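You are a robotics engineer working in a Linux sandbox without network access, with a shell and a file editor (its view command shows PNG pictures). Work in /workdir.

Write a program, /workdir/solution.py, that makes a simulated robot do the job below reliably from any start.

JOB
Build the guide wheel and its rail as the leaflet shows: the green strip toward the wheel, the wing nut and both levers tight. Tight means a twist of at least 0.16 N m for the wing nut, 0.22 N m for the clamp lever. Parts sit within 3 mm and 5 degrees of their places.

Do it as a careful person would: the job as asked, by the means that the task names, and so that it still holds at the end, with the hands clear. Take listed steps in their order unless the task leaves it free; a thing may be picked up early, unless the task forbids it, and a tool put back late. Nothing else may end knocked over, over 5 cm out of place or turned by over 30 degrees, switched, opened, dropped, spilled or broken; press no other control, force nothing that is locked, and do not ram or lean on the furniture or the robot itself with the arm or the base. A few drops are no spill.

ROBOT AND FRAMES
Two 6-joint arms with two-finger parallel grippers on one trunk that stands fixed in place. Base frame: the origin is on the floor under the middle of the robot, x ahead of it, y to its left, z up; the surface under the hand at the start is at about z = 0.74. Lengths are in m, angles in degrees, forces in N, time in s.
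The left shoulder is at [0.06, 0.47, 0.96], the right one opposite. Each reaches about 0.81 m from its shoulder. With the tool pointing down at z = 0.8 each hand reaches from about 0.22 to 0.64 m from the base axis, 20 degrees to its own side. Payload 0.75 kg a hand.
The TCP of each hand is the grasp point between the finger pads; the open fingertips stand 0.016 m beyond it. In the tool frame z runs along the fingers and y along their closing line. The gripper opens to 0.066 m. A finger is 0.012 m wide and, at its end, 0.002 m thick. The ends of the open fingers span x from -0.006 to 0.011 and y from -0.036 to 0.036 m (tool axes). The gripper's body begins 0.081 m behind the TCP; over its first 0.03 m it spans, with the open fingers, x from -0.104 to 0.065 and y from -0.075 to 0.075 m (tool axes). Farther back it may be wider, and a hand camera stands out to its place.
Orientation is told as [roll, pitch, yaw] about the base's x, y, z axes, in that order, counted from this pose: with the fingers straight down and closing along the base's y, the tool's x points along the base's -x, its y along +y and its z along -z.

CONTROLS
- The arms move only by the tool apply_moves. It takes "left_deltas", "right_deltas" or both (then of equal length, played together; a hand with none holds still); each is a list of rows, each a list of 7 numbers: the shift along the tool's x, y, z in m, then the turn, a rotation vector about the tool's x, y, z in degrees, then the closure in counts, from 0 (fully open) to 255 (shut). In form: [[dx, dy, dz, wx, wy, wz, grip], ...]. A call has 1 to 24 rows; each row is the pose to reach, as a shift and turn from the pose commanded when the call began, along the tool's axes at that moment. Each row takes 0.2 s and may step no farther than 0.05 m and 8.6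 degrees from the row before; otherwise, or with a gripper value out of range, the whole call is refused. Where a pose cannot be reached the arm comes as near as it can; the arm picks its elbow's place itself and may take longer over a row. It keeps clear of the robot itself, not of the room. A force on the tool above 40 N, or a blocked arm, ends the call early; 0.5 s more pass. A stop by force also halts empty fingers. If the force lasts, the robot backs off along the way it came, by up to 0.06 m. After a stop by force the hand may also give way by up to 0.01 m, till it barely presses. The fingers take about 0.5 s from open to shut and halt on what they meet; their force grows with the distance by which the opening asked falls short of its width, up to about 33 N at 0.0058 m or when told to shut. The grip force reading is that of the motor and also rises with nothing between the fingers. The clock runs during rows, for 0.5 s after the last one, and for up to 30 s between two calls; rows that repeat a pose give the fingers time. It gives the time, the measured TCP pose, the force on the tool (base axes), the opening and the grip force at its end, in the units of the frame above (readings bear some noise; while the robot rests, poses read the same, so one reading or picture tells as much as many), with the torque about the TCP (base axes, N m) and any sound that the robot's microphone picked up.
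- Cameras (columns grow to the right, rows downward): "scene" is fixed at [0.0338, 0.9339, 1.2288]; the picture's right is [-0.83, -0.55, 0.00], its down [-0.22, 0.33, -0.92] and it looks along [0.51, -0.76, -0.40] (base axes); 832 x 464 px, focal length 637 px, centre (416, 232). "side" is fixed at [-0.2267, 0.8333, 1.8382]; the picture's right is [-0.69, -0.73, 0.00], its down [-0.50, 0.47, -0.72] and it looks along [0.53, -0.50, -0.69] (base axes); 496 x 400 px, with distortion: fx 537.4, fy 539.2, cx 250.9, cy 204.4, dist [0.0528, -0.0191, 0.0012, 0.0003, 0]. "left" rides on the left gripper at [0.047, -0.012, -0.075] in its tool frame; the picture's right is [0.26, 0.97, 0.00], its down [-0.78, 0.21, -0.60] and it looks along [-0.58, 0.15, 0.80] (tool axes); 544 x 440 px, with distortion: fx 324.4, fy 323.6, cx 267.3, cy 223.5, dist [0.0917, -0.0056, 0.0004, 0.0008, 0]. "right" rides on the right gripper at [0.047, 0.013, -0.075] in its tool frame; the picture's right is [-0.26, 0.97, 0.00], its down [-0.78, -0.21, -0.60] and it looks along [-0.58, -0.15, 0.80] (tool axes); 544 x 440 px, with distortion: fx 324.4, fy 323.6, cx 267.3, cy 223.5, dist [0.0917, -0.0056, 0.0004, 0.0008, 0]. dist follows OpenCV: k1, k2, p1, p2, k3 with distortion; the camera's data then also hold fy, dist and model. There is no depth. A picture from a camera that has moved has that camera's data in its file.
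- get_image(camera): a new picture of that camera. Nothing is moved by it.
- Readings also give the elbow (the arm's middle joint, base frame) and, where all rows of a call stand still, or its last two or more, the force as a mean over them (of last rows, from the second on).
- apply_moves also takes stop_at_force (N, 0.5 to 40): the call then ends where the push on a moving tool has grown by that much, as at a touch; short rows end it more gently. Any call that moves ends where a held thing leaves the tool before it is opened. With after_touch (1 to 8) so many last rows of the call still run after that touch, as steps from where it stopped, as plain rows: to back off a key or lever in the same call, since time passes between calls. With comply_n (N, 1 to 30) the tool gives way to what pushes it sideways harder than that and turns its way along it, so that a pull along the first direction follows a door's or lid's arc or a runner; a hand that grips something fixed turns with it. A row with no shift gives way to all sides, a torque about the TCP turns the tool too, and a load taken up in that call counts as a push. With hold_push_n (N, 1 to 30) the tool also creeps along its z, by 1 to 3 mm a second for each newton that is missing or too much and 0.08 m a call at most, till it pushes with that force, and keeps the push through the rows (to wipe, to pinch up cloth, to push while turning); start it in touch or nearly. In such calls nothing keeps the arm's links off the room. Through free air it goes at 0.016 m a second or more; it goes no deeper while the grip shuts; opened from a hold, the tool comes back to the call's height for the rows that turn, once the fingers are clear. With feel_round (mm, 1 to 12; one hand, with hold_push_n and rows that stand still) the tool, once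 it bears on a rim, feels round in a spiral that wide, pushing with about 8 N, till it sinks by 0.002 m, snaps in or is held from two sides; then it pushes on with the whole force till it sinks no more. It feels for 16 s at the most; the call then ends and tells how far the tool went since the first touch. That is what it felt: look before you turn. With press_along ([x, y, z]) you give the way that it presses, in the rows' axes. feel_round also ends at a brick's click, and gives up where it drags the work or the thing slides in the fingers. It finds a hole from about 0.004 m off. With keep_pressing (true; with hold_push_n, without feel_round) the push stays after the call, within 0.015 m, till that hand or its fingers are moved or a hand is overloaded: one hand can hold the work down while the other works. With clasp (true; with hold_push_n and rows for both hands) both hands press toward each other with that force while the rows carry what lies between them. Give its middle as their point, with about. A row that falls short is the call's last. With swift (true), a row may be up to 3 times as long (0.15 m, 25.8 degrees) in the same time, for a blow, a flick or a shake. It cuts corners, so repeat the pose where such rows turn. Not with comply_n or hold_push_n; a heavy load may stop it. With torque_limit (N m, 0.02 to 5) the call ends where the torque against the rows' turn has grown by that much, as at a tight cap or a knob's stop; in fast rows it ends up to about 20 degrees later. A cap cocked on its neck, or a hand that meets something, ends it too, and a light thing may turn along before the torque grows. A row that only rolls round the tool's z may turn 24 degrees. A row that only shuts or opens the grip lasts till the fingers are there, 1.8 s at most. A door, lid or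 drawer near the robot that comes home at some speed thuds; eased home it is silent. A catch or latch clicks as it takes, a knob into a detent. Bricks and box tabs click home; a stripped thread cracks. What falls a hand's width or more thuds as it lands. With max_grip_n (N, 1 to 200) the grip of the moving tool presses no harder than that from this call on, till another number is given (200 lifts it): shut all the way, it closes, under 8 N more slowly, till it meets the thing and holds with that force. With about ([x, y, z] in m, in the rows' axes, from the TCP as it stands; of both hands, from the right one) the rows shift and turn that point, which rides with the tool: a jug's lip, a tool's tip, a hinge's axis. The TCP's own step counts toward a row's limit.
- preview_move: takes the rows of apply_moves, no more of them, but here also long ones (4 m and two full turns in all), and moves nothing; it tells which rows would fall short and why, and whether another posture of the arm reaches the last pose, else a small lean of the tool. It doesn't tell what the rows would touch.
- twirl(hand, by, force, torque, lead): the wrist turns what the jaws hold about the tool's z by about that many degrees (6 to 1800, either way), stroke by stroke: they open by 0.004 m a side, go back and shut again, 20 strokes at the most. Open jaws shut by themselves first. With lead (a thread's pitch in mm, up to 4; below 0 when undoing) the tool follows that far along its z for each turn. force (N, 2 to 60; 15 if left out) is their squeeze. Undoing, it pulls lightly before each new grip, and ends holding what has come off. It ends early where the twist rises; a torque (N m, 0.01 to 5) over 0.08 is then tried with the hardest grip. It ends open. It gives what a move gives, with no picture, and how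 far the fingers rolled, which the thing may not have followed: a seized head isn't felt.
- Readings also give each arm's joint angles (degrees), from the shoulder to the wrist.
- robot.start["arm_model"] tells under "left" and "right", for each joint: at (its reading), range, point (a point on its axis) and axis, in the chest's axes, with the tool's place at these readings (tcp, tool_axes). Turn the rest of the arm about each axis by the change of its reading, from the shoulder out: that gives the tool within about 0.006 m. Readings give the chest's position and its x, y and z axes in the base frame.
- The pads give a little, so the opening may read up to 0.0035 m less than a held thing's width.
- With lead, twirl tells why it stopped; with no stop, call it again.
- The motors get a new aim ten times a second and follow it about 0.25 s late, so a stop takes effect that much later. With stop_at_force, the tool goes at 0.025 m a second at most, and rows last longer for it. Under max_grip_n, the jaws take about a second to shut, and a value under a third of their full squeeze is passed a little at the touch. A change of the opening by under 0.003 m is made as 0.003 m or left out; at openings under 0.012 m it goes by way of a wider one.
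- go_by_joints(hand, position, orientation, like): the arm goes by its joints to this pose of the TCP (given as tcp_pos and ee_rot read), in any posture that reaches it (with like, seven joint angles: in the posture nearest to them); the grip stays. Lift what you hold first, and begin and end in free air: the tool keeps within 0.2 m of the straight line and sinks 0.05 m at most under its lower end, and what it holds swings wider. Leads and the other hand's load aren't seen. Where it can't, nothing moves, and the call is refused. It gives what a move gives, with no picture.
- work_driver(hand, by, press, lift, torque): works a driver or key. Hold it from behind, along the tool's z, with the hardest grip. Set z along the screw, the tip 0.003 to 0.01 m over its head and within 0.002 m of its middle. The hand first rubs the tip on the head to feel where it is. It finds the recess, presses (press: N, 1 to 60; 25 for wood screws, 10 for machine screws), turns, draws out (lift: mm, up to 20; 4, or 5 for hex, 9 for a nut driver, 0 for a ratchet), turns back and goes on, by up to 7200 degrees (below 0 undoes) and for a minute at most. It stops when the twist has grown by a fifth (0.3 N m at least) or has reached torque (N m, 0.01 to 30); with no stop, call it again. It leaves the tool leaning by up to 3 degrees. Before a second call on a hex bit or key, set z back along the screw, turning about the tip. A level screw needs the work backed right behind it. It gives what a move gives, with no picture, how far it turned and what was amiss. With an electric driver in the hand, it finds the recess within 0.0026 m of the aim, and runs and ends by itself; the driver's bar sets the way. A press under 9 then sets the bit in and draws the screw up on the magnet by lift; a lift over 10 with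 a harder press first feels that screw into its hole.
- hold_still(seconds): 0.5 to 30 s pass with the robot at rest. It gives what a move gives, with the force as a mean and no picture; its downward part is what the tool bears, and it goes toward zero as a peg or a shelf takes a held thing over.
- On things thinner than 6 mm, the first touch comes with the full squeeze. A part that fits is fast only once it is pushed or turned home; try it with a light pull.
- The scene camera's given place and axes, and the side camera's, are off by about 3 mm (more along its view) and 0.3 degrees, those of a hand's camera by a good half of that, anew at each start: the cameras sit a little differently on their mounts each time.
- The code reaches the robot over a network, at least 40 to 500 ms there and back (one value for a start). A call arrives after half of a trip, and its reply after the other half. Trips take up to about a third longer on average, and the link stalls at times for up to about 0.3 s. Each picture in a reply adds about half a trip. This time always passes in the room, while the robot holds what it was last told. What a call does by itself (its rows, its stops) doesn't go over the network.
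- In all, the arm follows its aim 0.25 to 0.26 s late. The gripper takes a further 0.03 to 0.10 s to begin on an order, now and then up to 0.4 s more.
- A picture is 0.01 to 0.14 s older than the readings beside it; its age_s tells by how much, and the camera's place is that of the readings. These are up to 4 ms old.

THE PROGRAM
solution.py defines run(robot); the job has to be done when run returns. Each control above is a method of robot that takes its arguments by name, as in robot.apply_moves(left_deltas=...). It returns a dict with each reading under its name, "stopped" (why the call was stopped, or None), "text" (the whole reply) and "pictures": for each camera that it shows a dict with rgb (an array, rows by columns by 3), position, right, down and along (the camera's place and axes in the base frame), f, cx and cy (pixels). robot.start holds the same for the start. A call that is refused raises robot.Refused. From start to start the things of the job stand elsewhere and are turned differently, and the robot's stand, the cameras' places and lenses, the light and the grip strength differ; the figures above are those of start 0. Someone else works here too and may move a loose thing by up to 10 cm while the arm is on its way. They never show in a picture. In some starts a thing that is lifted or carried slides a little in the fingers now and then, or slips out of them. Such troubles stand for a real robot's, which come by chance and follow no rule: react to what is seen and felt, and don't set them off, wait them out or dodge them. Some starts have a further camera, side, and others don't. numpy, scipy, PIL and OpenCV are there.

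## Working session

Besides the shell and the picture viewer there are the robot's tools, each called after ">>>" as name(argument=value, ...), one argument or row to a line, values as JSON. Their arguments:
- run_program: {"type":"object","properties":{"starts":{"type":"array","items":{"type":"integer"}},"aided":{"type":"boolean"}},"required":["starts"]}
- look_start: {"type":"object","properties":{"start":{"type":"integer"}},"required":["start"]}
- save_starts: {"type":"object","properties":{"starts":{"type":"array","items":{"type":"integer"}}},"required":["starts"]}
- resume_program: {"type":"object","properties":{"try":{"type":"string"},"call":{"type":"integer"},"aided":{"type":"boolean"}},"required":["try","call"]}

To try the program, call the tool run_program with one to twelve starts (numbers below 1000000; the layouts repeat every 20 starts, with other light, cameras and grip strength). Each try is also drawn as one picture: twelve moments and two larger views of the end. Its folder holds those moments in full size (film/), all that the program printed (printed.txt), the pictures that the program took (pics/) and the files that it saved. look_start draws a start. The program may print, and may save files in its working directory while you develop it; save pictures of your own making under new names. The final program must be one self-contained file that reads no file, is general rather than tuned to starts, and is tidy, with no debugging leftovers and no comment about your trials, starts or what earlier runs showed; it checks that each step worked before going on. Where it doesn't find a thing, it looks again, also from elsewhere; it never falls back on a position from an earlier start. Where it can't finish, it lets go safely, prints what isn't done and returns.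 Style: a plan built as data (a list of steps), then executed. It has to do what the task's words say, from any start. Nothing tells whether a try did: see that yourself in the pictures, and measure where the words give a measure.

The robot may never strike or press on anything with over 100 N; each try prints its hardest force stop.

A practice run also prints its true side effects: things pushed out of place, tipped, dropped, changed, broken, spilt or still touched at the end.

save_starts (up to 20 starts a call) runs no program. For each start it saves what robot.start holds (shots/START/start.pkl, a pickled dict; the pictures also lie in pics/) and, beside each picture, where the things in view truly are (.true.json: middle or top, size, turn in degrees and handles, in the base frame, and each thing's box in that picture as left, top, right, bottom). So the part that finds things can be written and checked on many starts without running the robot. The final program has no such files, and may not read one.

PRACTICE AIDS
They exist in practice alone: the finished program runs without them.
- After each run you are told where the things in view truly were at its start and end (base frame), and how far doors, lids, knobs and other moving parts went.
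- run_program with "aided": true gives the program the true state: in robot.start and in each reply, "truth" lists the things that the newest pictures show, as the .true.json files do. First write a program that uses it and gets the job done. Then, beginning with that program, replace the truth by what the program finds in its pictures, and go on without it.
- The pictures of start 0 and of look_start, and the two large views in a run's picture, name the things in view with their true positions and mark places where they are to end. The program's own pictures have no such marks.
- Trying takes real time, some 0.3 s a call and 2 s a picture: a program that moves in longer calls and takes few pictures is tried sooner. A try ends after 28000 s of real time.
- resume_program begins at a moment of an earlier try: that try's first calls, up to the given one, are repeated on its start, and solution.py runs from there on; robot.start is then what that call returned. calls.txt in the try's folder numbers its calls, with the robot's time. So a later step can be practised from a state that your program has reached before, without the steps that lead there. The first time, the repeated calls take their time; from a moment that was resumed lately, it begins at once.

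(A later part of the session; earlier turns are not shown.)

```bash
cd /workdir; dev/st 042_start3 15 0 400 'crank n|see' | tail -n 22 | cut -c1-120; dev/st 042_start3 17 0 400 'crank|see' | tail -n 14| cut -c1-120;  dev/st 042_start3 9 0 400 'roll|see' | tail -n 14| cut -c1-140; grep -A400 "^STEP 9 " runs/042_start3/log.txt | grep -B30 "^STEP 10" | grep -o "T \[[^]]*\]" | tr '\n' ' '; ls runs/042_start3; head -c 600 runs/042_start3/printed.txt
```

```text
crank n1377 aim 104 at 107 r 41/46 lean 15 d 10 z -1.7 twist 0.09 [-13.6 -9.8 0.9]
crank n1378 aim 84 at 85 r 43/46 lean 15 d 10 z -1.7 twist 0.03 [-16. -11.1 -0.1]
crank n1379 aim 64 at 64 r 45/46 lean 15 d 10 z -1.0 twist -0.01 [-18. -11.4 0.1]
crank n1380 aim 44 at 44 r 46/46 lean 15 d 10 z -0.8 twist -0.00 [-20.4 -11.8 0.2]
crank n1381 aim 24 at 29 r 46/46 lean 18 d 10 z -4.4 twist 0.08 [17.4 12.5 -3.9]
crank n1382 aim 4 at 10 r 45/46 lean 18 d 10 z -1.0 twist 0.09 [-21. -10.9 0.2]
crank n1383 aim -16 at -8 r 45/46 lean 18 d 10 z -1.0 twist 0.11 [24.2 14.5 -2.]
crank n1384 aim -36 at -26 r 44/46 lean 15 d 10 z 2.3 twist 0.16 [-12.9 -4.5 1.7]
crank n1385 aim -56 at -52 r 43/46 lean 15 d 10 z -0.9 twist 0.10 [23.4 12.7 -1.3]
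crank n1386 aim -76 at -73 r 45/46 lean 15 d 10 z -2.1 twist 0.09 [22.5 10.7 -2.1]
crank n1387 aim -96 at -94 r 46/46 lean 15 d 10 z -1.8 twist 0.06 [20.1 10.6 -2.8]
crank n1388 aim -116 at -113 r 47/46 lean 15 d 10 z -2.0 twist 0.11 [18.3 8.6 -3.3]
crank n1389 aim -136 at -133 r 48/46 lean 15 d 10 z -1.9 twist 0.09 [17.1 7.8 -3.4]
crank n1390 aim -156 at -151 r 47/46 lean 15 d 10 z -2.1 twist 0.11 [16.3 8. -2.2]
crank n1391 aim -176 at -169 r 46/46 lean 15 d 10 z -2.7 twist 0.15 [16.8 7.8 -3.2]
crank n1392 aim 164 at 177 r 44/46 lean 15 d 10 z -1.9 twist 0.24 [-13.2 -9.3 1.]
crank n1393 aim 144 at 166 r 42/46 lean 15 d 10 z -2.2 twist 0.39 [-18.8 -15.2 5.5]
crank n1394 aim 139 at 160 r 41/46 lean 15 d 10 z -2.1 twist 0.36 [-16.4 -13.6 6.7]
crank n1395 aim 134 at 156 r 40/46 lean 15 d 10 z -2.8 twist 0.38 [-25.6 -18.6 8.8]
crank n1396 aim 129 at 153 r 39/46 lean 15 d 10 z -2.7 twist 0.41 [-28. -21.4 9.7]
crank n1398 aim 124 at 154 r 38/46 lean 15 d 10 z -2.2 twist 0.65 [-8.3 -4.3 -2.9]
 see 108 s168 post lever 0.61/100 [-0. -0.1 9.3] [-0.3 0.3 -2.1] at [584. -176.3 807.3] yaw 153
crank n1388 aim -116 at -113 r 47/46 lean 15 d 10 z -2.0 twist 0.11 [18.3 8.6 -3.3]
crank n1389 aim -136 at -133 r 48/46 lean 15 d 10 z -1.9 twist 0.09 [17.1 7.8 -3.4]
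crank n1390 aim -156 at -151 r 47/46 lean 15 d 10 z -2.1 twist 0.11 [16.3 8. -2.2]
crank n1391 aim -176 at -169 r 46/46 lean 15 d 10 z -2.7 twist 0.15 [16.8 7.8 -3.2]
crank n1392 aim 164 at 177 r 44/46 lean 15 d 10 z -1.9 twist 0.24 [-13.2 -9.3 1.]
crank n1393 aim 144 at 166 r 42/46 lean 15 d 10 z -2.2 twist 0.39 [-18.8 -15.2 5.5]
crank n1394 aim 139 at 160 r 41/46 lean 15 d 10 z -2.1 twist 0.36 [-16.4 -13.6 6.7]
crank n1395 aim 134 at 156 r 40/46 lean 15 d 10 z -2.8 twist 0.38 [-25.6 -18.6 8.8]
crank n1396 aim 129 at 153 r 39/46 lean 15 d 10 z -2.7 twist 0.41 [-28. -21.4 9.7]
crank_round r n1397 t1869 tcp [548.5 -176.9 852.3] err [3.6 -22. 0.4] [-1.2 1.2 -1.3] F [5.1, 3.9, 0.1] w STOP in row 1 
crank n1398 aim 124 at 154 r 38/46 lean 15 d 10 z -2.2 twist 0.65 [-8.3 -4.3 -2.9]
crank_round r n1399 t1871 tcp [540.4 -185.3 852.5] err [-0.8 0.8 -2.] [-0.3 0.2 0.1] F [15.5, 9.6, -3.2] w 
crank_round r n1400 t1872 tcp [540.7 -185.3 880.7] err [0.3 0. -1.9] [-0.2 0.2 0.2] F [2.0, 0.8, -6.4] w 
 see 108 s168 post lever 0.61/100 [-0. -0.1 9.3] [-0.3 0.3 -2.1] at [584. -176.3 807.3] yaw 153
 see 69 s121 lying rail 0.82/357 [-0.1 0.1 -0.1] [0.4 -2.2 -0.2] at [347.5 -56.6 739.3] yaw 90
 see 70 s122 lying rail 0.82/424 [-0. 0.1 0.] [-0.1 0.1 -0.] at [347.4 -56.4 739.2] yaw 90
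 see 71 s123 hold rail 0.75/400 [-0.4 0.3 -0.3] [-0.5 -0.2 0.9] at [348.3 -54.2 769.] yaw 90
 see 72 s124 hold rail 0.79/424 [0.2 0.3 -0.2] [0.3 -0.2 0.7] at [348.8 -56.1 769.7] yaw 90
 see 73 s125 hold rail 0.66/400 [0.2 0.1 0.] [0.1 -0.2 -0.5] at [585.3 -62. 845.2] yaw 90
 see 74 s126 hold rail 0.78/423 [-0.3 0.2 0.1] [-0.2 -0. -0.7] at [586.5 -62.7 845.5] yaw 90
 see 75 s127 rail rail 0.87/330 [-0.2 0.4 -0.] [0.4 1. -0.4] at [585.1 -60.5 790.7] yaw 90
 see 76 s128 rail rail 0.87/338 [-0.2 0.4 -0.] [1. 0.1 1.1] at [585.8 -61.3 792.2] yaw 90
 see 77 s131 lying lever 0.51/127 [-1.7 -1.5 0.] [0.6 0.3 0.1] at [547.3 -275.4 756.6] yaw -166
 see 78 s132 lying lever 0.38/160 [-0.1 -0.5 0.4] [0.1 0.1 0.2] at [547.4 -275.3 756.8] yaw -165
 see 79 s133 hold lever 0.45/136 [-0.3 -0.5 -0.6] [-0.2 -0. -0.2] at [547.3 -275.1 782.9] yaw -166
 see 80 s134 hold lever 0.41/137 [-0.7 1.4 0.2] [0. 0.1 0.6] at [329.7 -12.6 784.1] yaw 134
 see 81 s135 lying lever 0.59/124 [-2.4 0.8 -0.2] [0. 2.4 0.7] at [329.2 -11.6 756.3] yaw 134
 see 82 s137 lying lever 0.65/125 [1.4 -0.8 0.2] [0.6 1.5 -0.2] at [329.9 -10.1 756.] yaw 134
T [-0.04, -0.12, 0.05] T [-0.2, 0.19, 0.05] T [0.09, -0.27, 0.05] T [-0.02, -0.1, 0.03] T [0.09, -0.15, 0.15] T [-0.4, 0.17, 0.33] T [0.16, -0.17, -0.01] T [-0.25, 0.12, 0.02] T [0.06, -0.1, 0.03] T [-0.06, 0.26, -0.02] T [-0.27, 0.1, 0.04] T [-0.13, 0.02, 0.03] T [-0.17, 0.16, 0.01] T [-0.2, 0.14, 0.04] T [0.12, -0.27, 0.02] T [0.11, -0.21, 0.01] T [0.01, 0.25, 0.22] T [-0.04, 0.16, 0.35] T [-0.29, 0.08, 0.36] T [-0.25, 0.11, 0.39] T [-0.23, 0.08, 0.45] T [-0.11, 0.22, 0.79] T [-0.12, 0.02, 1.22] T [0.17, -0.24, 0.07] T [0.21, -0.11, 0.0] T [-0.19, -0.02, 0.06] T [0.18, -0.11, 0.0] calls.txt
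film
film.png
log.txt
pics
pics.pkl
printed.txt
s00.pkl
s01.pkl
s02.pkl
s03.pkl
s04.pkl
s05.pkl
s06.pkl
s07.pkl
s08.pkl
s09.pkl
s10.pkl
s11.pkl
s12.pkl
s13.pkl
s14.pkl
s15.pkl
s16.pkl
s17.pkl
s18.pkl
shots.pkl
solution.py
put the tyre on the axle: the tyre is not where it was
start the left lever: the lever has slid too far in the fingers
done
```

```bash
cd /workdir; for x in "3 15" "12 15" "12 17" "15 15"; do set -- $x; echo == $x; awk "/^STEP $2 /{f=1;next} /^STEP/{f=0} f" runs/042_start$1/log.txt | grep -E '^crank n|see' | awk '/^crank/{ if ($15>0.2) printf "%s/%s:%s r%s| ", $4,$6,$15,$8 } /see/{print "see yaw", $(NF>22?NF-0:NF)}' ; done; for s in 3 4 5 7 9 12 15; do echo -n "nut $s: "; awk "/^STEP 9 /{f=1;next} /^STEP/{f=0} f" runs/042_start$s/log.txt | grep -E '^(roll|turn_nut)' | tail -n 16 | grep -o "T \[[^]]*\]" | awk '{printf "%s ",$4}'; echo; done
```

```text
== 3 15
see yaw 36]
73/71:twist r45/46| 53/51:twist r47/46| 33/34:twist r49/46| 13/20:twist r50/46| -7/0:twist r48/46| -27/-17:twist r43/43| -47/-38:twist r43/43| -67/-58:twist r41/46| -87/-82:twist r43/46| -107/-104:twist r45/46| -127/-123:twist r46/46| -147/-141:twist r48/46| -167/-157:twist r46/46| 173/-175:twist r43/46| 153/163:twist r41/46| 133/141:twist r37/46| 113/113:twist r43/46| 93/91:twist r46/46| 73/71:twist r47/46| 53/52:twist r47/46| 33/35:twist r49/46| 13/20:twist r49/46| -7/1:twist r48/46| -27/-18:twist r43/43| -47/-35:twist r40/43| -67/-62:twist r45/46| -87/-85:twist r44/46| -107/-103:twist r45/46| -127/-123:twist r45/46| -147/-141:twist r46/46| -167/-158:twist r46/46| 173/-175:twist r43/46| 153/160:twist r40/46| 133/138:twist r39/46| 113/112:twist r41/46| 93/88:twist r44/46| 73/71:twist r46/46| 53/52:twist r48/46| see yaw -6
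62/61:twist r45/46| 42/48:twist r44/43| 22/33:twist r45/43| 2/11:twist r46/46| -18/-6:twist r42/43| -38/-25:twist r43/46| -58/-47:twist r39/46| -78/-73:twist r39/46| -98/-97:twist r46/46| -118/-116:twist r46/46| -138/-137:twist r49/46| -158/-151:twist r47/46| -178/-170:twist r46/46| 162/170:twist r44/46| 142/151:twist r41/46| 122/124:twist r42/46| 102/102:twist r43/46| 82/84:twist r46/46| 62/64:twist r47/46| 42/49:twist r46/43| 22/33:twist r46/43| 2/12:twist r47/46| -18/-7:twist r42/43| -38/-25:twist r42/46| -58/-48:twist r38/46| -78/-74:twist r39/46| -98/-99:twist r45/46| -118/-116:twist r46/46| -138/-134:twist r47/46| -158/-153:twist r48/46| -178/-169:twist r46/46| 162/171:twist r45/46| 142/152:twist r42/46| 122/128:twist r41/46| 102/103:twist r42/46| 82/84:twist r46/46| 62/63:twist r45/46| 42/48:twist r45/43| see yaw -14
54/48:twist r46/46| 34/33:twist r49/46| 14/23:twist r48/43| -6/-0:twist r48/46| -26/-19:twist r45/43| -46/-37:twist r43/43| -66/-59:twist r42/46| -86/-82:twist r43/46| -106/-103:twist r45/46| -126/-122:twist r46/46| -146/-139:twist r48/46| -166/-155:twist r47/46| 174/-173:twist r44/46| 154/166:twist r41/46| 134/143:twist r38/46| 114/116:twist r40/46| 94/92:twist r44/46| 74/73:twist r45/46| 54/53:twist r46/46| 34/33:twist r47/46| 14/21:twist r47/43| -6/-3:twist r48/46| -26/-19:twist r45/43| -46/-37:twist r42/43| -66/-60:twist r43/46| -86/-83:twist r44/46| -106/-100:twist r46/46| -126/-122:twist r46/46| -146/-140:twist r48/46| -166/-156:twist r47/46| 174/-174:twist r44/46| 154/163:twist r41/46| 134/142:twist r38/46| 114/115:twist r41/46| 94/94:twist r44/46| 74/75:twist r45/46| 54/62:twist r54/46| 34/52:twist r60/46| see yaw 39]
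69/68:twist r44/46| 49/56:twist r51/46| 29/49:twist r61/46| 24/50:twist r59/46| see yaw -1
== 12 15
see yaw -14
49/51:twist r46/46| 29/33:twist r47/46| 9/17:twist r46/46| -11/-4:twist r45/46| -31/-22:twist r43/46| -51/-46:twist r43/46| -71/-67:twist r41/46| -91/-90:twist r44/46| -111/-110:twist r45/46| -131/-127:twist r46/46| -151/-147:twist r46/46| -171/-166:twist r46/46| 169/175:twist r44/46| 149/157:twist r44/46| 129/134:twist r44/46| 109/114:twist r43/46| 89/92:twist r44/46| 69/73:twist r46/46| 49/54:twist r46/46| 29/34:twist r46/46| 9/16:twist r45/46| -11/-5:twist r45/46| -31/-24:twist r44/46| -51/-46:twist r43/46| -71/-68:twist r41/46| -91/-90:twist r45/46| -111/-110:twist r46/46| -131/-129:twist r49/46| -151/-146:twist r46/46| -171/-165:twist r45/46| 169/174:twist r44/46| 149/154:twist r45/46| 129/134:twist r44/46| 109/114:twist r43/46| 89/92:twist r43/46| 69/72:twist r45/46| 49/53:twist r46/46| 29/33:twist r46/46| see yaw -19
45/45:twist r44/46| 25/28:twist r45/46| 5/11:twist r46/46| -15/-8:twist r44/46| -35/-29:twist r43/46| -55/-53:twist r43/46| -75/-73:twist r43/46| -95/-94:twist r45/46| -115/-114:twist r47/46| -135/-133:twist r49/46| -155/-152:twist r47/46| -175/-170:twist r47/46| 165/172:twist r46/46| 145/152:twist r44/46| 125/131:twist r44/46| 105/109:twist r43/46| 85/88:twist r44/46| 65/67:twist r45/46| 45/49:twist r45/46| 25/28:twist r45/46| 5/10:twist r45/46| -15/-9:twist r45/46| -35/-28:twist r43/46| -55/-52:twist r43/46| -75/-73:twist r41/46| -95/-96:twist r44/46| -115/-115:twist r47/46| -135/-135:twist r47/46| -155/-152:twist r47/46| -175/-170:twist r48/46| 165/170:twist r47/46| 145/152:twist r45/46| 125/130:twist r44/46| 105/110:twist r44/46| 85/89:twist r43/46| 65/69:twist r44/46| 45/48:twist r44/46| 25/27:twist r45/46| see yaw -24
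39/40:twist r44/46| 19/24:twist r46/46| -1/6:twist r46/46| -21/-13:twist r46/46| -41/-34:twist r44/46| -61/-56:twist r43/46| -81/-78:twist r43/46| -101/-100:twist r43/46| -121/-120:twist r46/46| -141/-139:twist r46/46| -161/-156:twist r46/46| 179/-175:twist r46/46| 159/165:twist r44/46| 139/144:twist r43/46| 119/123:twist r44/46| 99/101:twist r42/46| 79/80:twist r43/46| 59/61:twist r47/46| 39/42:twist r47/46| 19/25:twist r47/46| -1/9:twist r46/46| -21/-13:twist r45/46| -41/-33:twist r43/46| -61/-58:twist r43/46| -81/-79:twist r45/46| -101/-99:twist r44/46| -121/-118:twist r46/46| -141/-139:twist r47/46| -161/-158:twist r46/46| 179/-174:twist r46/46| 159/166:twist r45/46| 139/145:twist r45/46| 119/123:twist r43/46| 99/102:twist r43/46| 79/80:twist r43/46| 59/63:twist r46/46| 39/50:twist r50/46| 19/40:twist r52/46| see yaw 28]
53/53:twist r43/46| 33/42:twist r46/46| 13/38:twist r51/46| 8/38:twist r51/46| 3/37:twist r50/46| see yaw -14
== 12 17
see yaw 161
151/150:twist r46/46| 131/135:twist r43/46| 111/114:twist r44/46| 91/92:twist r42/46| 71/72:twist r46/46| 51/52:twist r47/46| 31/35:twist r48/46| 11/19:twist r49/46| -9/0:twist r47/46| -29/-19:twist r44/46| -49/-41:twist r43/46| -69/-66:twist r45/46| -89/-86:twist r44/46| -109/-108:twist r45/46| -129/-125:twist r47/46| -149/-145:twist r46/46| -169/-165:twist r45/46| 171/178:twist r45/46| 151/158:twist r43/46| 131/136:twist r42/46| 111/114:twist r44/46| 91/94:twist r43/46| 71/73:twist r45/46| 51/52:twist r47/46| 31/36:twist r48/46| 11/16:twist r48/46| -9/-0:twist r46/46| -29/-20:twist r43/46| -49/-44:twist r43/46| -69/-65:twist r44/46| -89/-86:twist r42/46| -109/-109:twist r44/46| -129/-126:twist r47/46| -149/-145:twist r47/46| -169/-162:twist r46/46| 171/179:twist r43/46| 151/160:twist r43/46| 131/137:twist r41/46| see yaw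 150
141/143:twist r46/46| 121/127:twist r42/46| 101/105:twist r41/46| 81/81:twist r42/46| 61/60:twist r44/46| 41/42:twist r47/46| 21/29:twist r46/43| 1/6:twist r45/46| -19/-12:twist r44/46| -39/-32:twist r42/46| -59/-58:twist r43/46| -79/-78:twist r44/46| -99/-98:twist r45/46| -119/-117:twist r48/46| -139/-135:twist r47/46| -159/-152:twist r48/46| -179/-172:twist r47/46| 161/169:twist r45/46| 141/151:twist r42/46| 121/126:twist r42/46| 101/105:twist r42/46| 81/81:twist r42/46| 61/61:twist r45/46| 41/44:twist r48/46| 21/29:twist r46/43| 1/6:twist r46/46| -19/-13:twist r45/46| -39/-33:twist r44/46| -59/-57:twist r43/46| -79/-80:twist r43/46| -99/-99:twist r47/46| -119/-117:twist r48/46| -139/-137:twist r48/46| -159/-154:twist r48/46| -179/-171:twist r48/46| 161/170:twist r45/46| 141/150:twist r43/46| 121/127:twist r41/46| see yaw 141
132/134:twist r45/46| 112/116:twist r42/46| 92/92:twist r41/46| 72/72:twist r44/46| 52/51:twist r47/46| 32/35:twist r45/46| 12/16:twist r47/46| -8/-2:twist r46/46| -28/-21:twist r43/46| -48/-47:twist r41/43| -68/-70:twist r46/46| -88/-88:twist r46/46| -108/-106:twist r47/46| -128/-126:twist r49/46| -148/-143:twist r47/46| -168/-162:twist r46/46| 172/-179:twist r45/46| 152/161:twist r42/46| 132/139:twist r41/46| 112/116:twist r42/46| 92/94:twist r41/46| 72/70:twist r43/46| 52/50:twist r46/46| 32/34:twist r45/46| 12/17:twist r47/46| -8/-3:twist r46/46| -28/-22:twist r44/46| -48/-43:twist r40/43| -68/-72:twist r49/46| -88/-87:twist r48/46| -108/-106:twist r48/46| -128/-125:twist r49/46| -148/-144:twist r48/46| -168/-163:twist r48/46| 172/-179:twist r46/46| 152/166:twist r43/46| 132/150:twist r41/46| 127/147:twist r40/46| 122/142:twist r39/46| 117/143:twist r37/46| see yaw 152
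== 15 15
see yaw -7
54/53:twist r46/46| 34/38:twist r47/46| 14/22:twist r47/46| -6/2:twist r46/46| -26/-18:twist r44/46| -46/-39:twist r42/46| -66/-64:twist r42/46| -86/-85:twist r43/46| -106/-106:twist r43/46| -126/-124:twist r47/46| -146/-143:twist r47/46| -166/-162:twist r47/46| 174/-178:twist r46/46| 154/162:twist r44/46| 134/139:twist r43/46| 114/118:twist r43/46| 94/96:twist r43/46| 74/75:twist r45/46| 54/56:twist r46/46| 34/38:twist r47/46| 14/22:twist r46/46| -6/1:twist r45/46| -26/-17:twist r43/46| -46/-40:twist r41/46| -66/-62:twist r40/46| -86/-86:twist r45/46| -106/-106:twist r45/46| -126/-125:twist r47/46| -146/-142:twist r47/46| -166/-161:twist r47/46| 174/-179:twist r46/46| 154/163:twist r44/46| 134/141:twist r43/46| 114/117:twist r43/46| 94/97:twist r42/46| 74/76:twist r45/46| 54/56:twist r47/46| 34/41:twist r46/46| see yaw -13
48/47:twist r45/46| 28/31:twist r47/46| 8/16:twist r47/46| -12/-4:twist r46/46| -32/-21:twist r43/46| -52/-45:twist r44/46| -72/-66:twist r41/46| -92/-89:twist r41/46| -112/-110:twist r43/46| -132/-129:twist r46/46| -152/-149:twist r46/46| -172/-167:twist r46/46| 168/176:twist r45/46| 148/156:twist r43/46| 128/133:twist r42/46| 108/110:twist r43/46| 88/89:twist r43/46| 68/70:twist r47/46| 48/48:twist r48/46| 28/32:twist r48/46| 8/15:twist r48/46| -12/-5:twist r47/46| -32/-22:twist r44/46| -52/-48:twist r45/46| -72/-68:twist r44/46| -92/-88:twist r41/46| -112/-110:twist r43/46| -132/-128:twist r47/46| -152/-148:twist r47/46| -172/-167:twist r46/46| 168/176:twist r45/46| 148/156:twist r43/46| 128/132:twist r43/46| 108/111:twist r43/46| 88/90:twist r42/46| 68/70:twist r46/46| 48/50:twist r47/46| 28/32:twist r48/46| see yaw -15
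46/46:twist r46/46| 26/30:twist r47/46| 6/15:twist r48/46| -14/-6:twist r46/46| -34/-23:twist r43/46| -54/-49:twist r43/46| -74/-68:twist r41/46| -94/-90:twist r40/46| -114/-113:twist r42/46| -134/-131:twist r46/46| -154/-150:twist r46/46| -174/-169:twist r45/46| 166/173:twist r44/46| 146/153:twist r42/46| 126/132:twist r40/46| 106/108:twist r41/46| 86/87:twist r45/46| 66/67:twist r46/46| 46/48:twist r49/46| 26/31:twist r48/46| 6/14:twist r48/46| -14/-5:twist r47/46| -34/-23:twist r44/46| -54/-48:twist r44/46| -74/-70:twist r44/46| -94/-90:twist r43/46| -114/-111:twist r43/46| -134/-131:twist r45/46| -154/-150:twist r46/46| -174/-169:twist r45/46| 166/172:twist r44/46| 146/152:twist r43/46| 126/129:twist r43/46| 106/108:twist r41/46| 86/86:twist r45/46| 66/68:twist r47/46| 46/52:twist r52/46| 26/43:twist r54/46| see yaw -2
59/59:twist r45/46| 39/46:twist r49/46| 19/43:twist r55/46| 14/40:twist r55/46| 9/40:twist r54/46| see yaw -6
nut 3: 0.33] -0.01] 0.03] 0.01] 0.02] 0.01] 0.22] 0.35] 0.36] 0.39] 0.45] 0.79] 1.22] 0.07] 0.06] 0.0] 
nut 4: 0.11] 0.1] 0.04] 0.25] 0.26] 0.28] 0.3] 0.31] 0.33] 0.32] 0.39] 0.78] 1.27] 0.07] -0.1] 0.02] 
nut 5: 0.08] 0.05] 0.05] 0.01] 0.04] 0.08] 0.06] 0.17] 0.36] 0.34] 0.37] 0.72] 1.14] -0.04] -0.04] -0.03] 
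nut 7: 0.04] 0.01] -0.02] 0.07] 0.08] 0.07] 0.04] 0.15] 0.32] 0.34] 0.36] 0.53] 0.94] -0.02] -0.03] -0.04] 
nut 9: -0.05] 0.01] -0.01] 0.13] 0.29] 0.21] 0.28] 0.31] 0.34] 0.36] 0.38] 0.71] 1.19] 0.02] 0.03] -0.03] 
nut 12: 0.08] 0.46] 0.43] 0.46] 0.4] 0.0] 0.06] -0.01] 0.05] -0.04] -0.04] 0.6] 1.06] 0.03] -0.01] 0.02] 
nut 15: 0.32] 0.36] 0.46] 0.46] 0.51] 0.06] 0.03] 0.05] 0.05] 0.02] 0.01] 0.65] 1.0] -0.03] 0.01] 0.03] 
```

```bash
cd /workdir; for x in "3 15" "12 15" "12 17" "15 15"; do set -- $x; echo -n "== $x: "; awk "/^STEP $2 /{f=1;next} /^STEP/{f=0} f" runs/042_start$1/log.txt | grep -E '^crank n' | tail -n 10 | awk '{printf "%s/%s:%s ", $4,$6,$16}'; echo; done; for s in 5 15; do grep -h -B3 -A1 "refused" runs/042_start$s/log.txt | cut -c1-210; done; grep -h -B9 "TROUBLE.*get round" runs/042_start5/log.txt | sed 's/ T \[[^]]*\]//; s/  */ /g' | cut -c1-170
```

```text
== 3 15: 134/142:0.13 114/115:0.05 94/94:-0.01 74/75:0.03 54/62:0.27 34/52:0.57 69/68:-0.05 49/56:0.20 29/49:0.60 24/50:0.80 
== 12 15: 99/102:0.07 79/80:0.01 59/63:0.09 39/50:0.25 19/40:0.47 53/53:-0.00 33/42:0.19 13/38:0.52 8/38:0.61 3/37:0.68 
== 12 17: -108/-106:0.08 -128/-125:0.09 -148/-144:0.11 -168/-163:0.12 172/-179:0.17 152/166:0.26 132/150:0.33 127/147:0.36 122/142:0.37 117/143:0.65 
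== 15 15: 106/108:0.07 86/86:-0.01 66/68:0.05 46/52:0.16 26/43:0.41 59/59:0.01 39/46:0.16 19/43:0.55 14/40:0.60 9/40:0.70 
go release r n901 [ 57.  38. -11.   3.  54. -36.] [ 0.34 -0.01  0.85] |F| 17 
jaws       r n902 t1095 tcp [335.9 -16.7 832.6] err [ 0.4 -0.6 -0.8] [-0.2  0.   0.2] F [7.2, 12.3, -4.6] T [0.15, -0.13, -0.03] w 0.0656 
   see 70 s146 lying rail 0.85/321 [0.  0.1 0.2] [-1.2 -0.3  0.1] sd [0.09 0.7  0.38] at [340.3  -6.7 740.1] yaw 90
TROUBLE n905 put the rail on the studs go_by_joints was refused: it found no way there; nothing moved < call:210 call:19 order:111 go:121 travel:61
go travel r n906 [ 65.  44. -43.  -0.  92. -15.] [0.29 0.02 0.94] |F| 23 
jaws       r n917 t1150 tcp [337.8  29.3 833.5] err [-1.4  0.1 -1.5] [-0.2  0.3  0.1] F [1.4, 2.0, -0.6] T [0.06, -0.05, -0.01] w 0.0658 
   see 74 s134 lying rail 0.80/316 [ 0.1  0.1 -0. ] [-0.4  0.2  0.5] sd [0.1  0.69 0.41] at [345.5  39.  740.7] yaw 90
go travel l n920 [-20.  -2.  31. -14.  58.  37.] [0.35 0.32 0.93] |F| 9 
TROUBLE n921 put the rail on the studs go_by_joints was refused: it found no way there; nothing moved < call:210 call:19 order:111 go:121 travel:61
go travel r n922 [  6. -21.  33.  -1.  78.   7.] [ 0.3  -0.45  1.  ] |F| 9 
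 see 59 s129 lying sleeve 0.65/89 [-0. 0.1 0.5] [-0.5 -0.3 0.6] sd [0.61 0.27 0.37] at [ 696.1 -128.9 740.8] yaw 0
jaws r n797 t971 tcp [ 657.5 -150.2 840.3] err [-0.6 0.6 -0.7] [0.1 0.2 0.1] F [0.2, 0.7, 3.7] w 0.0588 
come_to r n798 t972 tcp [ 694.1 -131.3 798.4] err [-0.3 -1.4 -0.8] [-0.4 0.2 0.1] F [-21.1, -10.6, 3.5] w 0.0588 
 see 60 s130 lying sleeve 0.61/128 [-0. 0.2 0.5] [-0.2 0.5 0.1] sd [0.26 0.11 0.11] at [ 695.9 -128.4 740.9] yaw 1
come_to r n801 t975 tcp [ 695.7 -128.7 792.3] err [1.4 0.8 0. ] [-0.1 -0.2 0.1] F [-22.4, -12.1, 3.9] w 0.0588 
settle r n802 t976 tcp [ 696.3 -128.4 792. ] err [2.1 1.1 6.7] [ 0.2 -0.6 0.1] F [-0.9, -0.3, 3.9] w 0.0588 
settle r n803 t977 tcp [ 691.7 -130.4 780.7] err [-2.6 -0.9 -4.6] [ 0.3 0.1 -0.2] F [1.2, 0.7, 2.4] w 0.0588 
settle r n804 t977 tcp [ 692.5 -129.9 782.5] err [-1.8 -0.4 -2.8] [-0.1 0.4 0. ] F [-19.3, -9.5, 3.0] w 0.0588 
settle r n805 t978 tcp [ 695.5 -127.7 787.9] err [1.2 1.8 2.6] [ 0.2 -0. 0.2] F [-22.3, -10.9, 4.1] w 0.0588 
TROUBLE n805 put a sleeve on the right stud the fingers do not get round the sleeve < come_to:73 take:97 fetch:167 thread:230 attempt:71
```

```bash
cd /workdir; dev/st 042_start15 10 0 60 'PLAN|see|TROUBLE|find|STEP|come|settle' | head -24; dev/st 042_start15 16 0 60 'PLAN|see|TROUBLE|find|STEP|come|settle' | head; dev/st 042_start7 5 0 40 'PLAN|see|TROUBLE|find|STEP|STOP|LEN|SOUND' | head -12
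```

```text
STEP 10 make way for the rail cpu 139
 see 56 s104 lying lever 0.38/113 [1.7 0. 0.9] [-0.1 -1.1 0.5] at [641.4 -83.6 757.9] yaw 156
come_to r n727 t912 tcp [649.8 -84.5 782.8] err [6.3 -10.6 1.5] [-0.4 -0.1 -0.8] F [-17.8, -13.3, 5.5] w465 
 see 57 s105 lying lever 0.46/163 [0.7 -0.7 -0.1] [-0.5 -0.3 0.1] at [640.9 -83.9 757.9] yaw 156
come_to r n730 t915 tcp [650.1 -85.5 775.8] err [7.2 -11.2 1.3] [0.3 -0. -2.] F [8.1, 0.9, 4.2] w463 
settle r n731 t916 tcp [650.9 -84.7 772.2] err [8. -10.4 4.7] [0.4 -0.6 -1.9] F [-4.9, -7.1, 6.9] w463 
settle r n732 t917 tcp [651.1 -85.1 770.6] err [8.2 -10.7 3.1] [0.4 -0.5 -2.5] F [-2.8, -6.3, 7.4] w463 
settle r n733 t918 tcp [651.5 -85.1 770.2] err [8.6 -10.8 2.7] [0.4 -0.7 -2.7] F [5.4, -3.8, 5.7] w46 
settle r n734 t918 tcp [651.7 -85.6 768.4] err [8.8 -11.3 0.9] [0.5 -0.8 -3.3] F [6.7, -4.0, 5.4] w46 
TROUBLE n734 make way for the rail the fingers do not get round the lever < come_to:73 take:97 shift:132 lay_aside:146 clear_way:36
 find lever 0.67*0.60 [654. -84. 758.] yaw 162
 see 58 s111 lying lever 0.50/136 [0.9 1.8 1.4] [0.2 -0.6 0.4] at [654.2 -84.4 758.3] yaw 163
come_to r n769 t958 tcp [657.7 -80.2 783.4] err [2.8 -5.6 1.7] [-0. -0.2 -0.7] F [-19.1, -10.8, 5.0] w608 
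 see 59 s112 lying lever 0.43/192 [0.1 -0.1 -0.2] [0.4 -0. -0.3] at [654.6 -84.5 758.1] yaw 163
come_to r n772 t961 tcp [659.7 -78.7 775.9] err [4.4 -4.1 1.4] [0. -0.2 -0.7] F [-12.5, -8.7, 6.4] w608 
settle r n773 t962 tcp [660.7 -78.2 772.1] err [5. -3.8 3.2] [0.2 -0.6 -1.] F [-1.2, -2.3, 4.7] w606 
settle r n774 t962 tcp [659.8 -79.4 767.1] err [4.2 -5. -1.8] [0.4 -0.4 -1.6] F [9.3, 4.2, 1.6] w603 
settle r n775 t963 tcp [658.7 -81.1 762.4] err [3. -6.7 -6.5] [0.3 -0. -2.1] F [18.2, 3.8, -0.9] w601 
settle r n776 t964 tcp [657.8 -82.3 760.1] err [2.2 -7.9 -8.8] [0.3 0.5 -2.7] F [24.6, 6.7, -5.4] w598 
TROUBLE n776 make way for the rail the fingers do not get round the lever < come_to:73 take:97 shift:132 lay_aside:146 clear_way:36
STEP 16 start the right lever cpu 287
PLAN lever right inf None
TROUBLE n1282 start the right lever there is no way to move the lever < make_room:154 fetch:165 start_thread:30 attempt:71
STEP 5 put the hub on the axle cpu 71
PLAN hub axle 0.0 ('left', (38, 25, 0, None), 52, False)
 see 15 s56 lying hub 0.74/163 [-0.1 -0.2 -0.7] [0.5 -1. 1.2] at [652.6 473.9 741.5] yaw -1
 see 16 s57 lying hub 0.66/221 [-0.1 -0.2 0.5] [0.4 0.2 -0.] at [652.9 474.1 741.5] yaw -0
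 see 17 s58 hold hub 0.65/190 [0. -0.5 -0.6] [0.6 0.1 -0.] at [655.2 473. 769.3] yaw -1
go travel l n285 [-25. 31. -12. 1. 41. 2.] [0.42 0.04 1.03] |F| 13 STOP stopped (left hand): the held thing left the tool; the commanded pose is now the measured 
TROUBLE n286 put the hub on the axle stopped (left hand): the held thing left the tool; the commanded pose is now the measured one < go:128 travel:61 offer:223 threa
 see 18 s59 post hub 0.12/147 [0.1 0.1 0.7] [0.2 -0.9 4.5] at [428.5 43.8 801.3] yaw -25
LENIENT the hub is not seen on its post
STEP 6 put the bearing on the axle cpu 79
PLAN bearing axle 0.2 ('right', (20, 20, 0, None), 31, False)
 see 19 s61 lying bearing 0.68/109 [0. -0. -0.7] [-0.7 0.1 0.2] at [500. -251.6 739.9] yaw 0
```

```bash
cd /workdir; cat src/f_room.py; sed -n 1,200p src/i_survey.py
```

```text
from e_parts import *  # DEV


# ---------------------------------------------------------------- room for the hand

def block(x0, x1, y0, y1, z0, z1, spacing=16):
    """Points on the faces of a box that is given in mm."""
    axes = [np.linspace(a, b, int((b - a) / spacing) + 2) for a, b in ((x0, x1), (y0, y1), (z0, z1))]
    grid = np.stack(np.meshgrid(*axes), -1).reshape(-1, 3)
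    return grid[((grid == grid.min(0)) | (grid == grid.max(0))).any(1)] * MM


def finger_skin():
    """Points on one finger in tool axes, y counted from its inner face."""
    depth = np.r_[0, 3, 6:50:5, 56:96:10]
    x0, x1 = np.maximum(-1 - 0.36 * depth, -28), np.minimum(8.8 + 0.22 * depth, 25)
    thickness = np.minimum(1.8 + 0.46 * depth, 42)
    return np.vstack([np.c_[x0 + (x1 - x0) * across, thickness * out, 15.9 - depth]
                      for across in (0, 0.25, 0.5, 0.75, 1) for out in (0, 1)]) * MM


FINGER_SKIN = finger_skin()
BODY = np.vstack([block(-26, 26, -72, 72, -100, -78), block(-28, 28, -38, 38, -230, -100),
                  block(-112, -28, -24, 24, -140, -92), block(26, 52, -24, 24, -100, -88)])
CAMERA_BOX = block(-10, 10, -10, 10, -20, 0, 10)
BODY_MARGIN = 4 * MM

POSTS = {"axle": np.array([0, 0, 128]) * MM, "left": np.array([105.1, 115.1, 81]) * MM,
         "right": np.array([105.1, -115.1, 81]) * MM}
FIXTURES = [*PLATE, Prism(circle(15, 12), 10, 24), Prism(circle(6, 12), 24, 109), Prism(circle(4.1, 12), 109, 128),
            *[Prism(circle(4.1, 12), 10, 81, at=pose(POSTS[side] * [1, 1, 0])) for side in HANDS]]
LEAFLET = [Prism([[-12, 0], [200, 0], [150, 280], [115, 280]], -240, 240, at=pose(R=rx(np.pi / 2)))]
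STAND = [Prism(rectangle(-300, 205, -700, 700), 0, 835)]
BENCH_TOP = np.array([[-0.19, -0.68], [0.42, 0.68]])
KIT = ["tyre", "disc", "rail", "hub", "lever", "lever", "nut", "bush", "sleeve", "sleeve", "bearing", "spacer"]


class Thing:
    """A part, where it was last seen, and the place that it has been fitted in."""

    def __init__(self, kind, T=None):
        self.kind, self.pose, self.place = kind, T, None
        self.shape = SHAPES[kind]
        self.skin = np.vstack([prism.skin(6 * MM) for prism in self.shape])

    @property
    def middle(self):
        return put(self.pose, (self.skin.min(0) + self.skin.max(0)) / 2)


@functools.lru_cache
def hand_skin(side, opening):
    """Points on a hand in tool axes, and the room that each should be given."""
    finger = FINGER_SKIN + [0, opening / 2, 0]
    points = np.vstack([finger, finger * [1, -1, 1], BODY, put(CAMERA_MOUNT[side], CAMERA_BOX)])
    return points, BODY_MARGIN * (np.arange(len(points)) >= 2 * len(finger))


class Solids:
    """Shapes at their poses, to be kept clear of."""

    def __init__(self, placed):
        self.prisms = [(prism, inv(T)) for shape, T in placed for prism in shape]
        hulls = [put(T, prism.hull) for shape, T in placed for prism in shape]
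        self.boxes = np.array([[hull.min(0), hull.max(0)] for hull in hulls])[..., None]

    def gap(self, points, margins=0.0, enough=0.03):
        """The least distance of points, less their margins, as far as it is under enough."""
        margins, columns, least = margins + np.zeros(len(points)), points.T.copy(), enough
        low, high = self.boxes[:, 0] - max(enough, 0) - BODY_MARGIN, self.boxes[:, 1] + max(enough, 0) + BODY_MARGIN
        for i in np.flatnonzero(((low[..., 0] < columns.max(1)) & (high[..., 0] > columns.min(1))).all(1)):
            near = np.flatnonzero(((columns > low[i]) & (columns < high[i])).all(0))
            if len(near):
                prism, into = self.prisms[i]
                least = min(least, (prism.distance(put(into, points[near])) - margins[near]).min())
        return least


class Room:
    """What stands on and round the bench."""

    def __init__(self, plate, leaflet):
        self.plate, self.leaflet = plate, leaflet
        self.things, self.missing = [], [Thing(kind) for kind in KIT]
        self.fresh = False

    def loose(self, kind=None):
        return [thing for thing in self.things if not thing.place and kind in (None, thing.kind)]

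    def at(self, place):
        return next((thing for thing in self.things if thing.place == place), None)

    def lose(self, *things):
        self.things = [thing for thing in self.things if thing not in things]
        self.missing = sorted({*self.missing, *things}, key=lambda thing: KIT.index(thing.kind))

    def gain(self, thing):
        self.missing.remove(thing)
        self.things.append(thing)

    def parts(self, *left_out):
        return [(thing.shape, thing.pose) for thing in self.things if thing not in left_out]

    def contents(self, *left_out):
        return [(FIXTURES, self.plate), (LEAFLET, self.leaflet), (STAND, np.eye(4)), *self.parts(*left_out)]

    def over(self, post, height):
        """The point on a post's axis at a height above the bench."""
        return put(self.plate, [*POSTS[post][:2], height])

    def on_bench(self, points, inset=0.0):
        local = put(inv(self.plate), points)[..., :2]
        return ((local > BENCH_TOP[0] + inset) & (local < BENCH_TOP[1] - inset)).all()

    def clearance(self, skin, tool, solids, enough):
        """A hand's distance from the solids and the bench."""
        points = put(tool, skin[0])
        return solids.gap(points, skin[1], min((points[:, 2] - skin[1]).min() - self.plate[2, 3], enough))
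from h_cell import *  # DEV


# ---------------------------------------------------------------- finding the parts

SIGHT_LINE = unit([-0.36, 0, 0.93])
HIGH = BENCH + 0.195
# Views of the plate: distance, and the hand's lean, turn and roll.
PLATE_VIEWS = [(0.38, 10, 0, 0), (0.34, 25, 55, 0), (0.34, 25, -55, 0), (0.33, 30, 0, 70), (0.33, 30, 0, -70),
               (0.34, 40, 0, 0), (0.3, 35, 30, -30), (0.3, 35, -30, 30)]
PATCHES = [(-0.2, 0.06), (-0.2, 0.22), (-0.2, 0.38), (-0.2, 0.52), (-0.06, 0.46), (-0.06, 0.3), (-0.06, 0.13),
           (0.12, 0.08), (0.12, 0.23), (0.12, 0.38), (0.12, 0.53)]
CELL = 3 * MM

# Bounds on red over green, blue over green and green, each taken relative to the bench.
COLOURS = {"orange": [(2.05, 0, 0), (9, 0.75, 9)], "red": [(2.05, 0.8, 0), (99, 1.5, 9)],
           "bronze": [(1.15, 0, 0), (2.05, 0.68, 9)], "blue": [(0, 1.17, 0), (1.6, 9, 9)],
           "green": [(0, 0, 0), (0.93, 0.9, 9)], "pale": [(1.2, 0.82, 0.95), (1.7, 1.14, 9)],
           "grey": [(1.14, 0.82, 0), (1.7, 1.14, 9)], "black": [(1.14, 0.82, 0), (1.7, 1.14, 0.85)]}
# How the parts look from above: the colours of their prisms, the height (mm) to look at, and how they may lie.
Look = namedtuple("Look", "colours height turns rests", defaults=([0], [np.eye(4)]))
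WHOLE = slice(None)
LOOKS = {"tyre": Look({"orange": WHOLE}, 32), "disc": Look({"pale": WHOLE}, 4),
         "rail": Look({"pale": slice(1), "green": slice(1, 2)}, 16, range(0, 360, 3)), "hub": Look({"pale": WHOLE}, 26),
         "lever": Look({"blue": WHOLE}, 18, range(0, 360, 10), [LYING]), "nut": Look({"red": WHOLE}, 16, range(0, 180, 15)),
         "bush": Look({"bronze": WHOLE}, 14), "sleeve": Look({"pale": WHOLE}, 42), "bearing": Look({"grey": WHOLE}, 16),
         "spacer": Look({"black": WHOLE}, 11)}


def chart(shots, grid, colours, known):
    """How far pictures agree on one of the colours at level points, where known solids do not account for it."""
    total, weights = np.zeros(grid.shape[:2], np.float32), np.full(grid.shape[:2], 1e-3, np.float32)
    for shot in shots:
        taken = shot.hidden.copy()
        for shape, T in known:
            for prism in shape:
                cv2.fillConvexPoly(taken, cv2.convexHull(shot.project(put(T, prism.hull)).round().astype(np.int32)), 1)
        taken = cv2.dilate(taken, np.ones((5, 5), np.uint8))
        pixels = shot.project(grid).astype(np.float32)
        colour, seen = shot.colours(pixels)
        bench = colour[seen][::16][bench_coloured(colour[seen][::16])]
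        if len(bench) > 20:
            red, green, blue = cv2.split(colour / np.median(bench, 0) + 1e-3)
            traits = cv2.merge([red / green, blue / green, green])
            shown = np.any([cv2.inRange(traits, *np.array(COLOURS[name], float)) for name in colours], 0)
            free = cv2.remap(taken, pixels, None, cv2.INTER_NEAREST, borderValue=1) == 0
            weight = unit(shot.camera[:3, 3] - grid[free])[:, 2] ** 6
            total[free] += weight * shown[free]
            weights[free] += weight
    return total / weights


def stencil(shape, T):
    """Weights that compare the inside of a shape's outline, seen from above, with a band round it."""
    size = int(max(np.abs(put(T, prism.hull)[:, :2]).max() for prism in shape) / CELL) + 5
    points = np.mgrid[-size:size + 1, -size:size + 1, -1:0].reshape(3, -1).T * CELL
    inside = np.any([prism.hides(put(inv(T), points), put(inv(T), 10 * UP)) for prism in shape], 0)
    inside = inside.reshape(2 * size + 1, -1).astype(np.float32)
    band = cv2.dilate(inside, cv2.getStructuringElement(cv2.MORPH_ELLIPSE, (7, 7))) - inside
    return inside / inside.sum() - band / band.sum()


class Surveyor(Cell):
    """Calibrates the arms on the plate, and keeps track of the parts on the bench."""

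    def face(self, arm, target, distance, lean, turn=0, roll=0, lowest=HIGH):
        """Turns the camera to a point, with the hand leaning more than asked where reach or room call for that."""
        skin, solids, options = hand_skin(arm.side, JAW), Solids(self.room.contents()), []
        for more in range(0, 61, 5):
            R = leaning(bearing(arm, target) + turn * DEG, (lean + more) * DEG) @ rz(roll * DEG)
            T = pose(target - R @ (arm.mount[:3, 3] * [1, 0, 1] + distance * SIGHT_LINE), R)
            T = raised(T, max(lowest - T[2, 3], 0))
            options.append((follow(arm, [T]) + more / 3, T))
        T = cheapest(options, lambda T: 0 if self.room.clearance(skin, T, solids, PASSING) >= PASSING else np.inf)[1]
        if T is not None:
            self.call_up(arm, T)
        return T is not None

    def views(self, arm, targets, *view):
        return [self.look(arm) for target in targets if self.face(arm, target, *view)]

    def calibrate(self):
        for arm in self.arms.values():
            self.calibration.check_fingers(arm, self.rig.robot.start["pictures"][arm.side])
        for arm, view in itertools.product(self.arms.values(), PLATE_VIEWS):
            for shot in self.views(arm, [put(self.room.plate, [0.05, 0, 0])], *view):
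                self.calibration.check_plate(arm, shot)
                self.room.plate = self.calibration.plate
        for arm in self.arms.values():
            if sum(by is arm and q is not None for by, q, _, _ in self.calibration.sightings) < 5:
                raise Trouble(f"the {arm.side} hand has not seen enough of the base plate")

    def fit(self, shot, thing, guess, doubt, search, start=None):
        others = [(FIXTURES, self.room.plate), *self.room.parts(thing)]
        return Fit(shot, thing.shape, guess, doubt, search, others, start)

    def grid(self, height, around=None, radius=np.inf):
        """Level points over the bench, or over a piece of it."""
        middle = np.zeros(2) if around is None else put(inv(self.room.plate), around)[:2]
        xs, ys = (np.arange(max(low, at - radius), min(high, at + radius), CELL) for low, high, at in zip(*BENCH_TOP, middle))
        return put(self.room.plate, np.dstack([*np.meshgrid(xs, ys, indexing="ij"), np.full((len(xs), len(ys)), height)]))

    def likely_poses(self, shots, thing):
        """Merits and rough poses of the patches on the bench that are most like a part."""
        look = LOOKS[thing.kind]
        grid, merits = self.grid(look.height * MM), 0
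        turned = [pose(R=rz(turn * DEG)) @ rest for turn in look.turns for rest in look.rests]
        for colour, prisms in look.colours.items():
            evidence = chart(shots, grid, [colour], self.room.contents(thing)[0 if colour in ("pale", "grey") else 1:])
            merits += np.array([cv2.filter2D(evidence, -1, stencil(thing.shape[prisms], T), borderType=cv2.BORDER_CONSTANT)
                                for T in turned]) / len(look.colours)
        for _ in range(3):
            k, i, j = np.unravel_index(merits.argmax(), merits.shape)
            yield merits[k, i, j], pose(grid[i, j] - UP * look.height * MM, self.room.plate[:3, :3]) @ turned[k]
            merits[:, np.linalg.norm(grid - grid[i, j], axis=-1) < 0.03] = 0

    def confirm(self, shots, thing, guess):
        """How well a part's edges match the pictures that show it best, and its pose there."""
        def worth(shot):
            ray = shot.camera[:3, 3] - guess[:3, 3]
            return shot.colours(shot.project(put(guess, thing.skin))[None])[1].mean() ** 3 * ray[2] / (ray @ ray)

        doubt = spread(6 if thing.kind == "lever" else [0.3, 0.3, 6], [3, 3, 1])
        fits = [self.fit(shot, thing, guess, doubt, 4) for shot in sorted(shots, key=worth)[-2:]]
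        best = max(fits, key=lambda fit: fit.support)
        return sum(fit.support for fit in fits) / max(sum(fit.count for fit in fits), 12), best.pose

    def find(self, shots):
        """Looks for the missing parts in pictures, and tells whether none is missing any more."""
        for thing in [thing for thing in self.room.missing if shots]:
            options = [(merit, *self.confirm(shots, thing, guess)) for merit, guess in self.likely_poses(shots, thing)]
            merit, score, T = max(options, key=lambda option: option[0] * option[1])
            self.note_find(thing, merit, score, T)  # DEV
            if merit * score > 0.24:
                thing.pose = T
                self.room.gain(thing)
        return not self.room.missing

    def survey(self):
        """Finds all loose parts anew, looking a second time from elsewhere if need be."""
        self.room.lose(*self.room.loose())
        shots = []
        for offset, roll in (((0, 0), 0), ((0.06, 0.07), 30)):
            for arm in self.arms.values():
                targets = put(self.room.plate, np.c_[np.add(PATCHES, offset), np.zeros(len(PATCHES))] * [1, arm.sign, 1])
                shots += self.views(arm, targets, 0.4, -10, 0, roll)
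            if self.find(shots):
                break
        self.room.fresh = True

    def relocate(self, thing):
        """Looks for a part round where it was, and else all over the bench."""
        around = thing.middle * [1, 1, 0] + UP * BENCH
        self.room.lose(thing)
        targets = around + np.array([[-0.08, 0.05, 0], [-0.08, -0.05, 0], [0.04, 0, 0]])
        if not self.find(self.views(self.nearest_arm(around), targets, 0.36, -10)):
            self.survey()

    def glance(self, arm, point):
        """Makes sure that nothing lies round a point on the bench but what is known."""
        if not self.room.fresh:
            shots = self.views(arm, [point * [1, 1, 0] + UP * BENCH], 0.36, -10)
            strange = chart(shots, self.grid(15 * MM, point, 0.13), COLOURS, self.room.contents())
            self.note_glance(shots, strange)  # DEV
            if cv2.blur(strange, (5, 5)).max() > 0.7:
                self.survey()
                raise Trouble("something has been moved")
```

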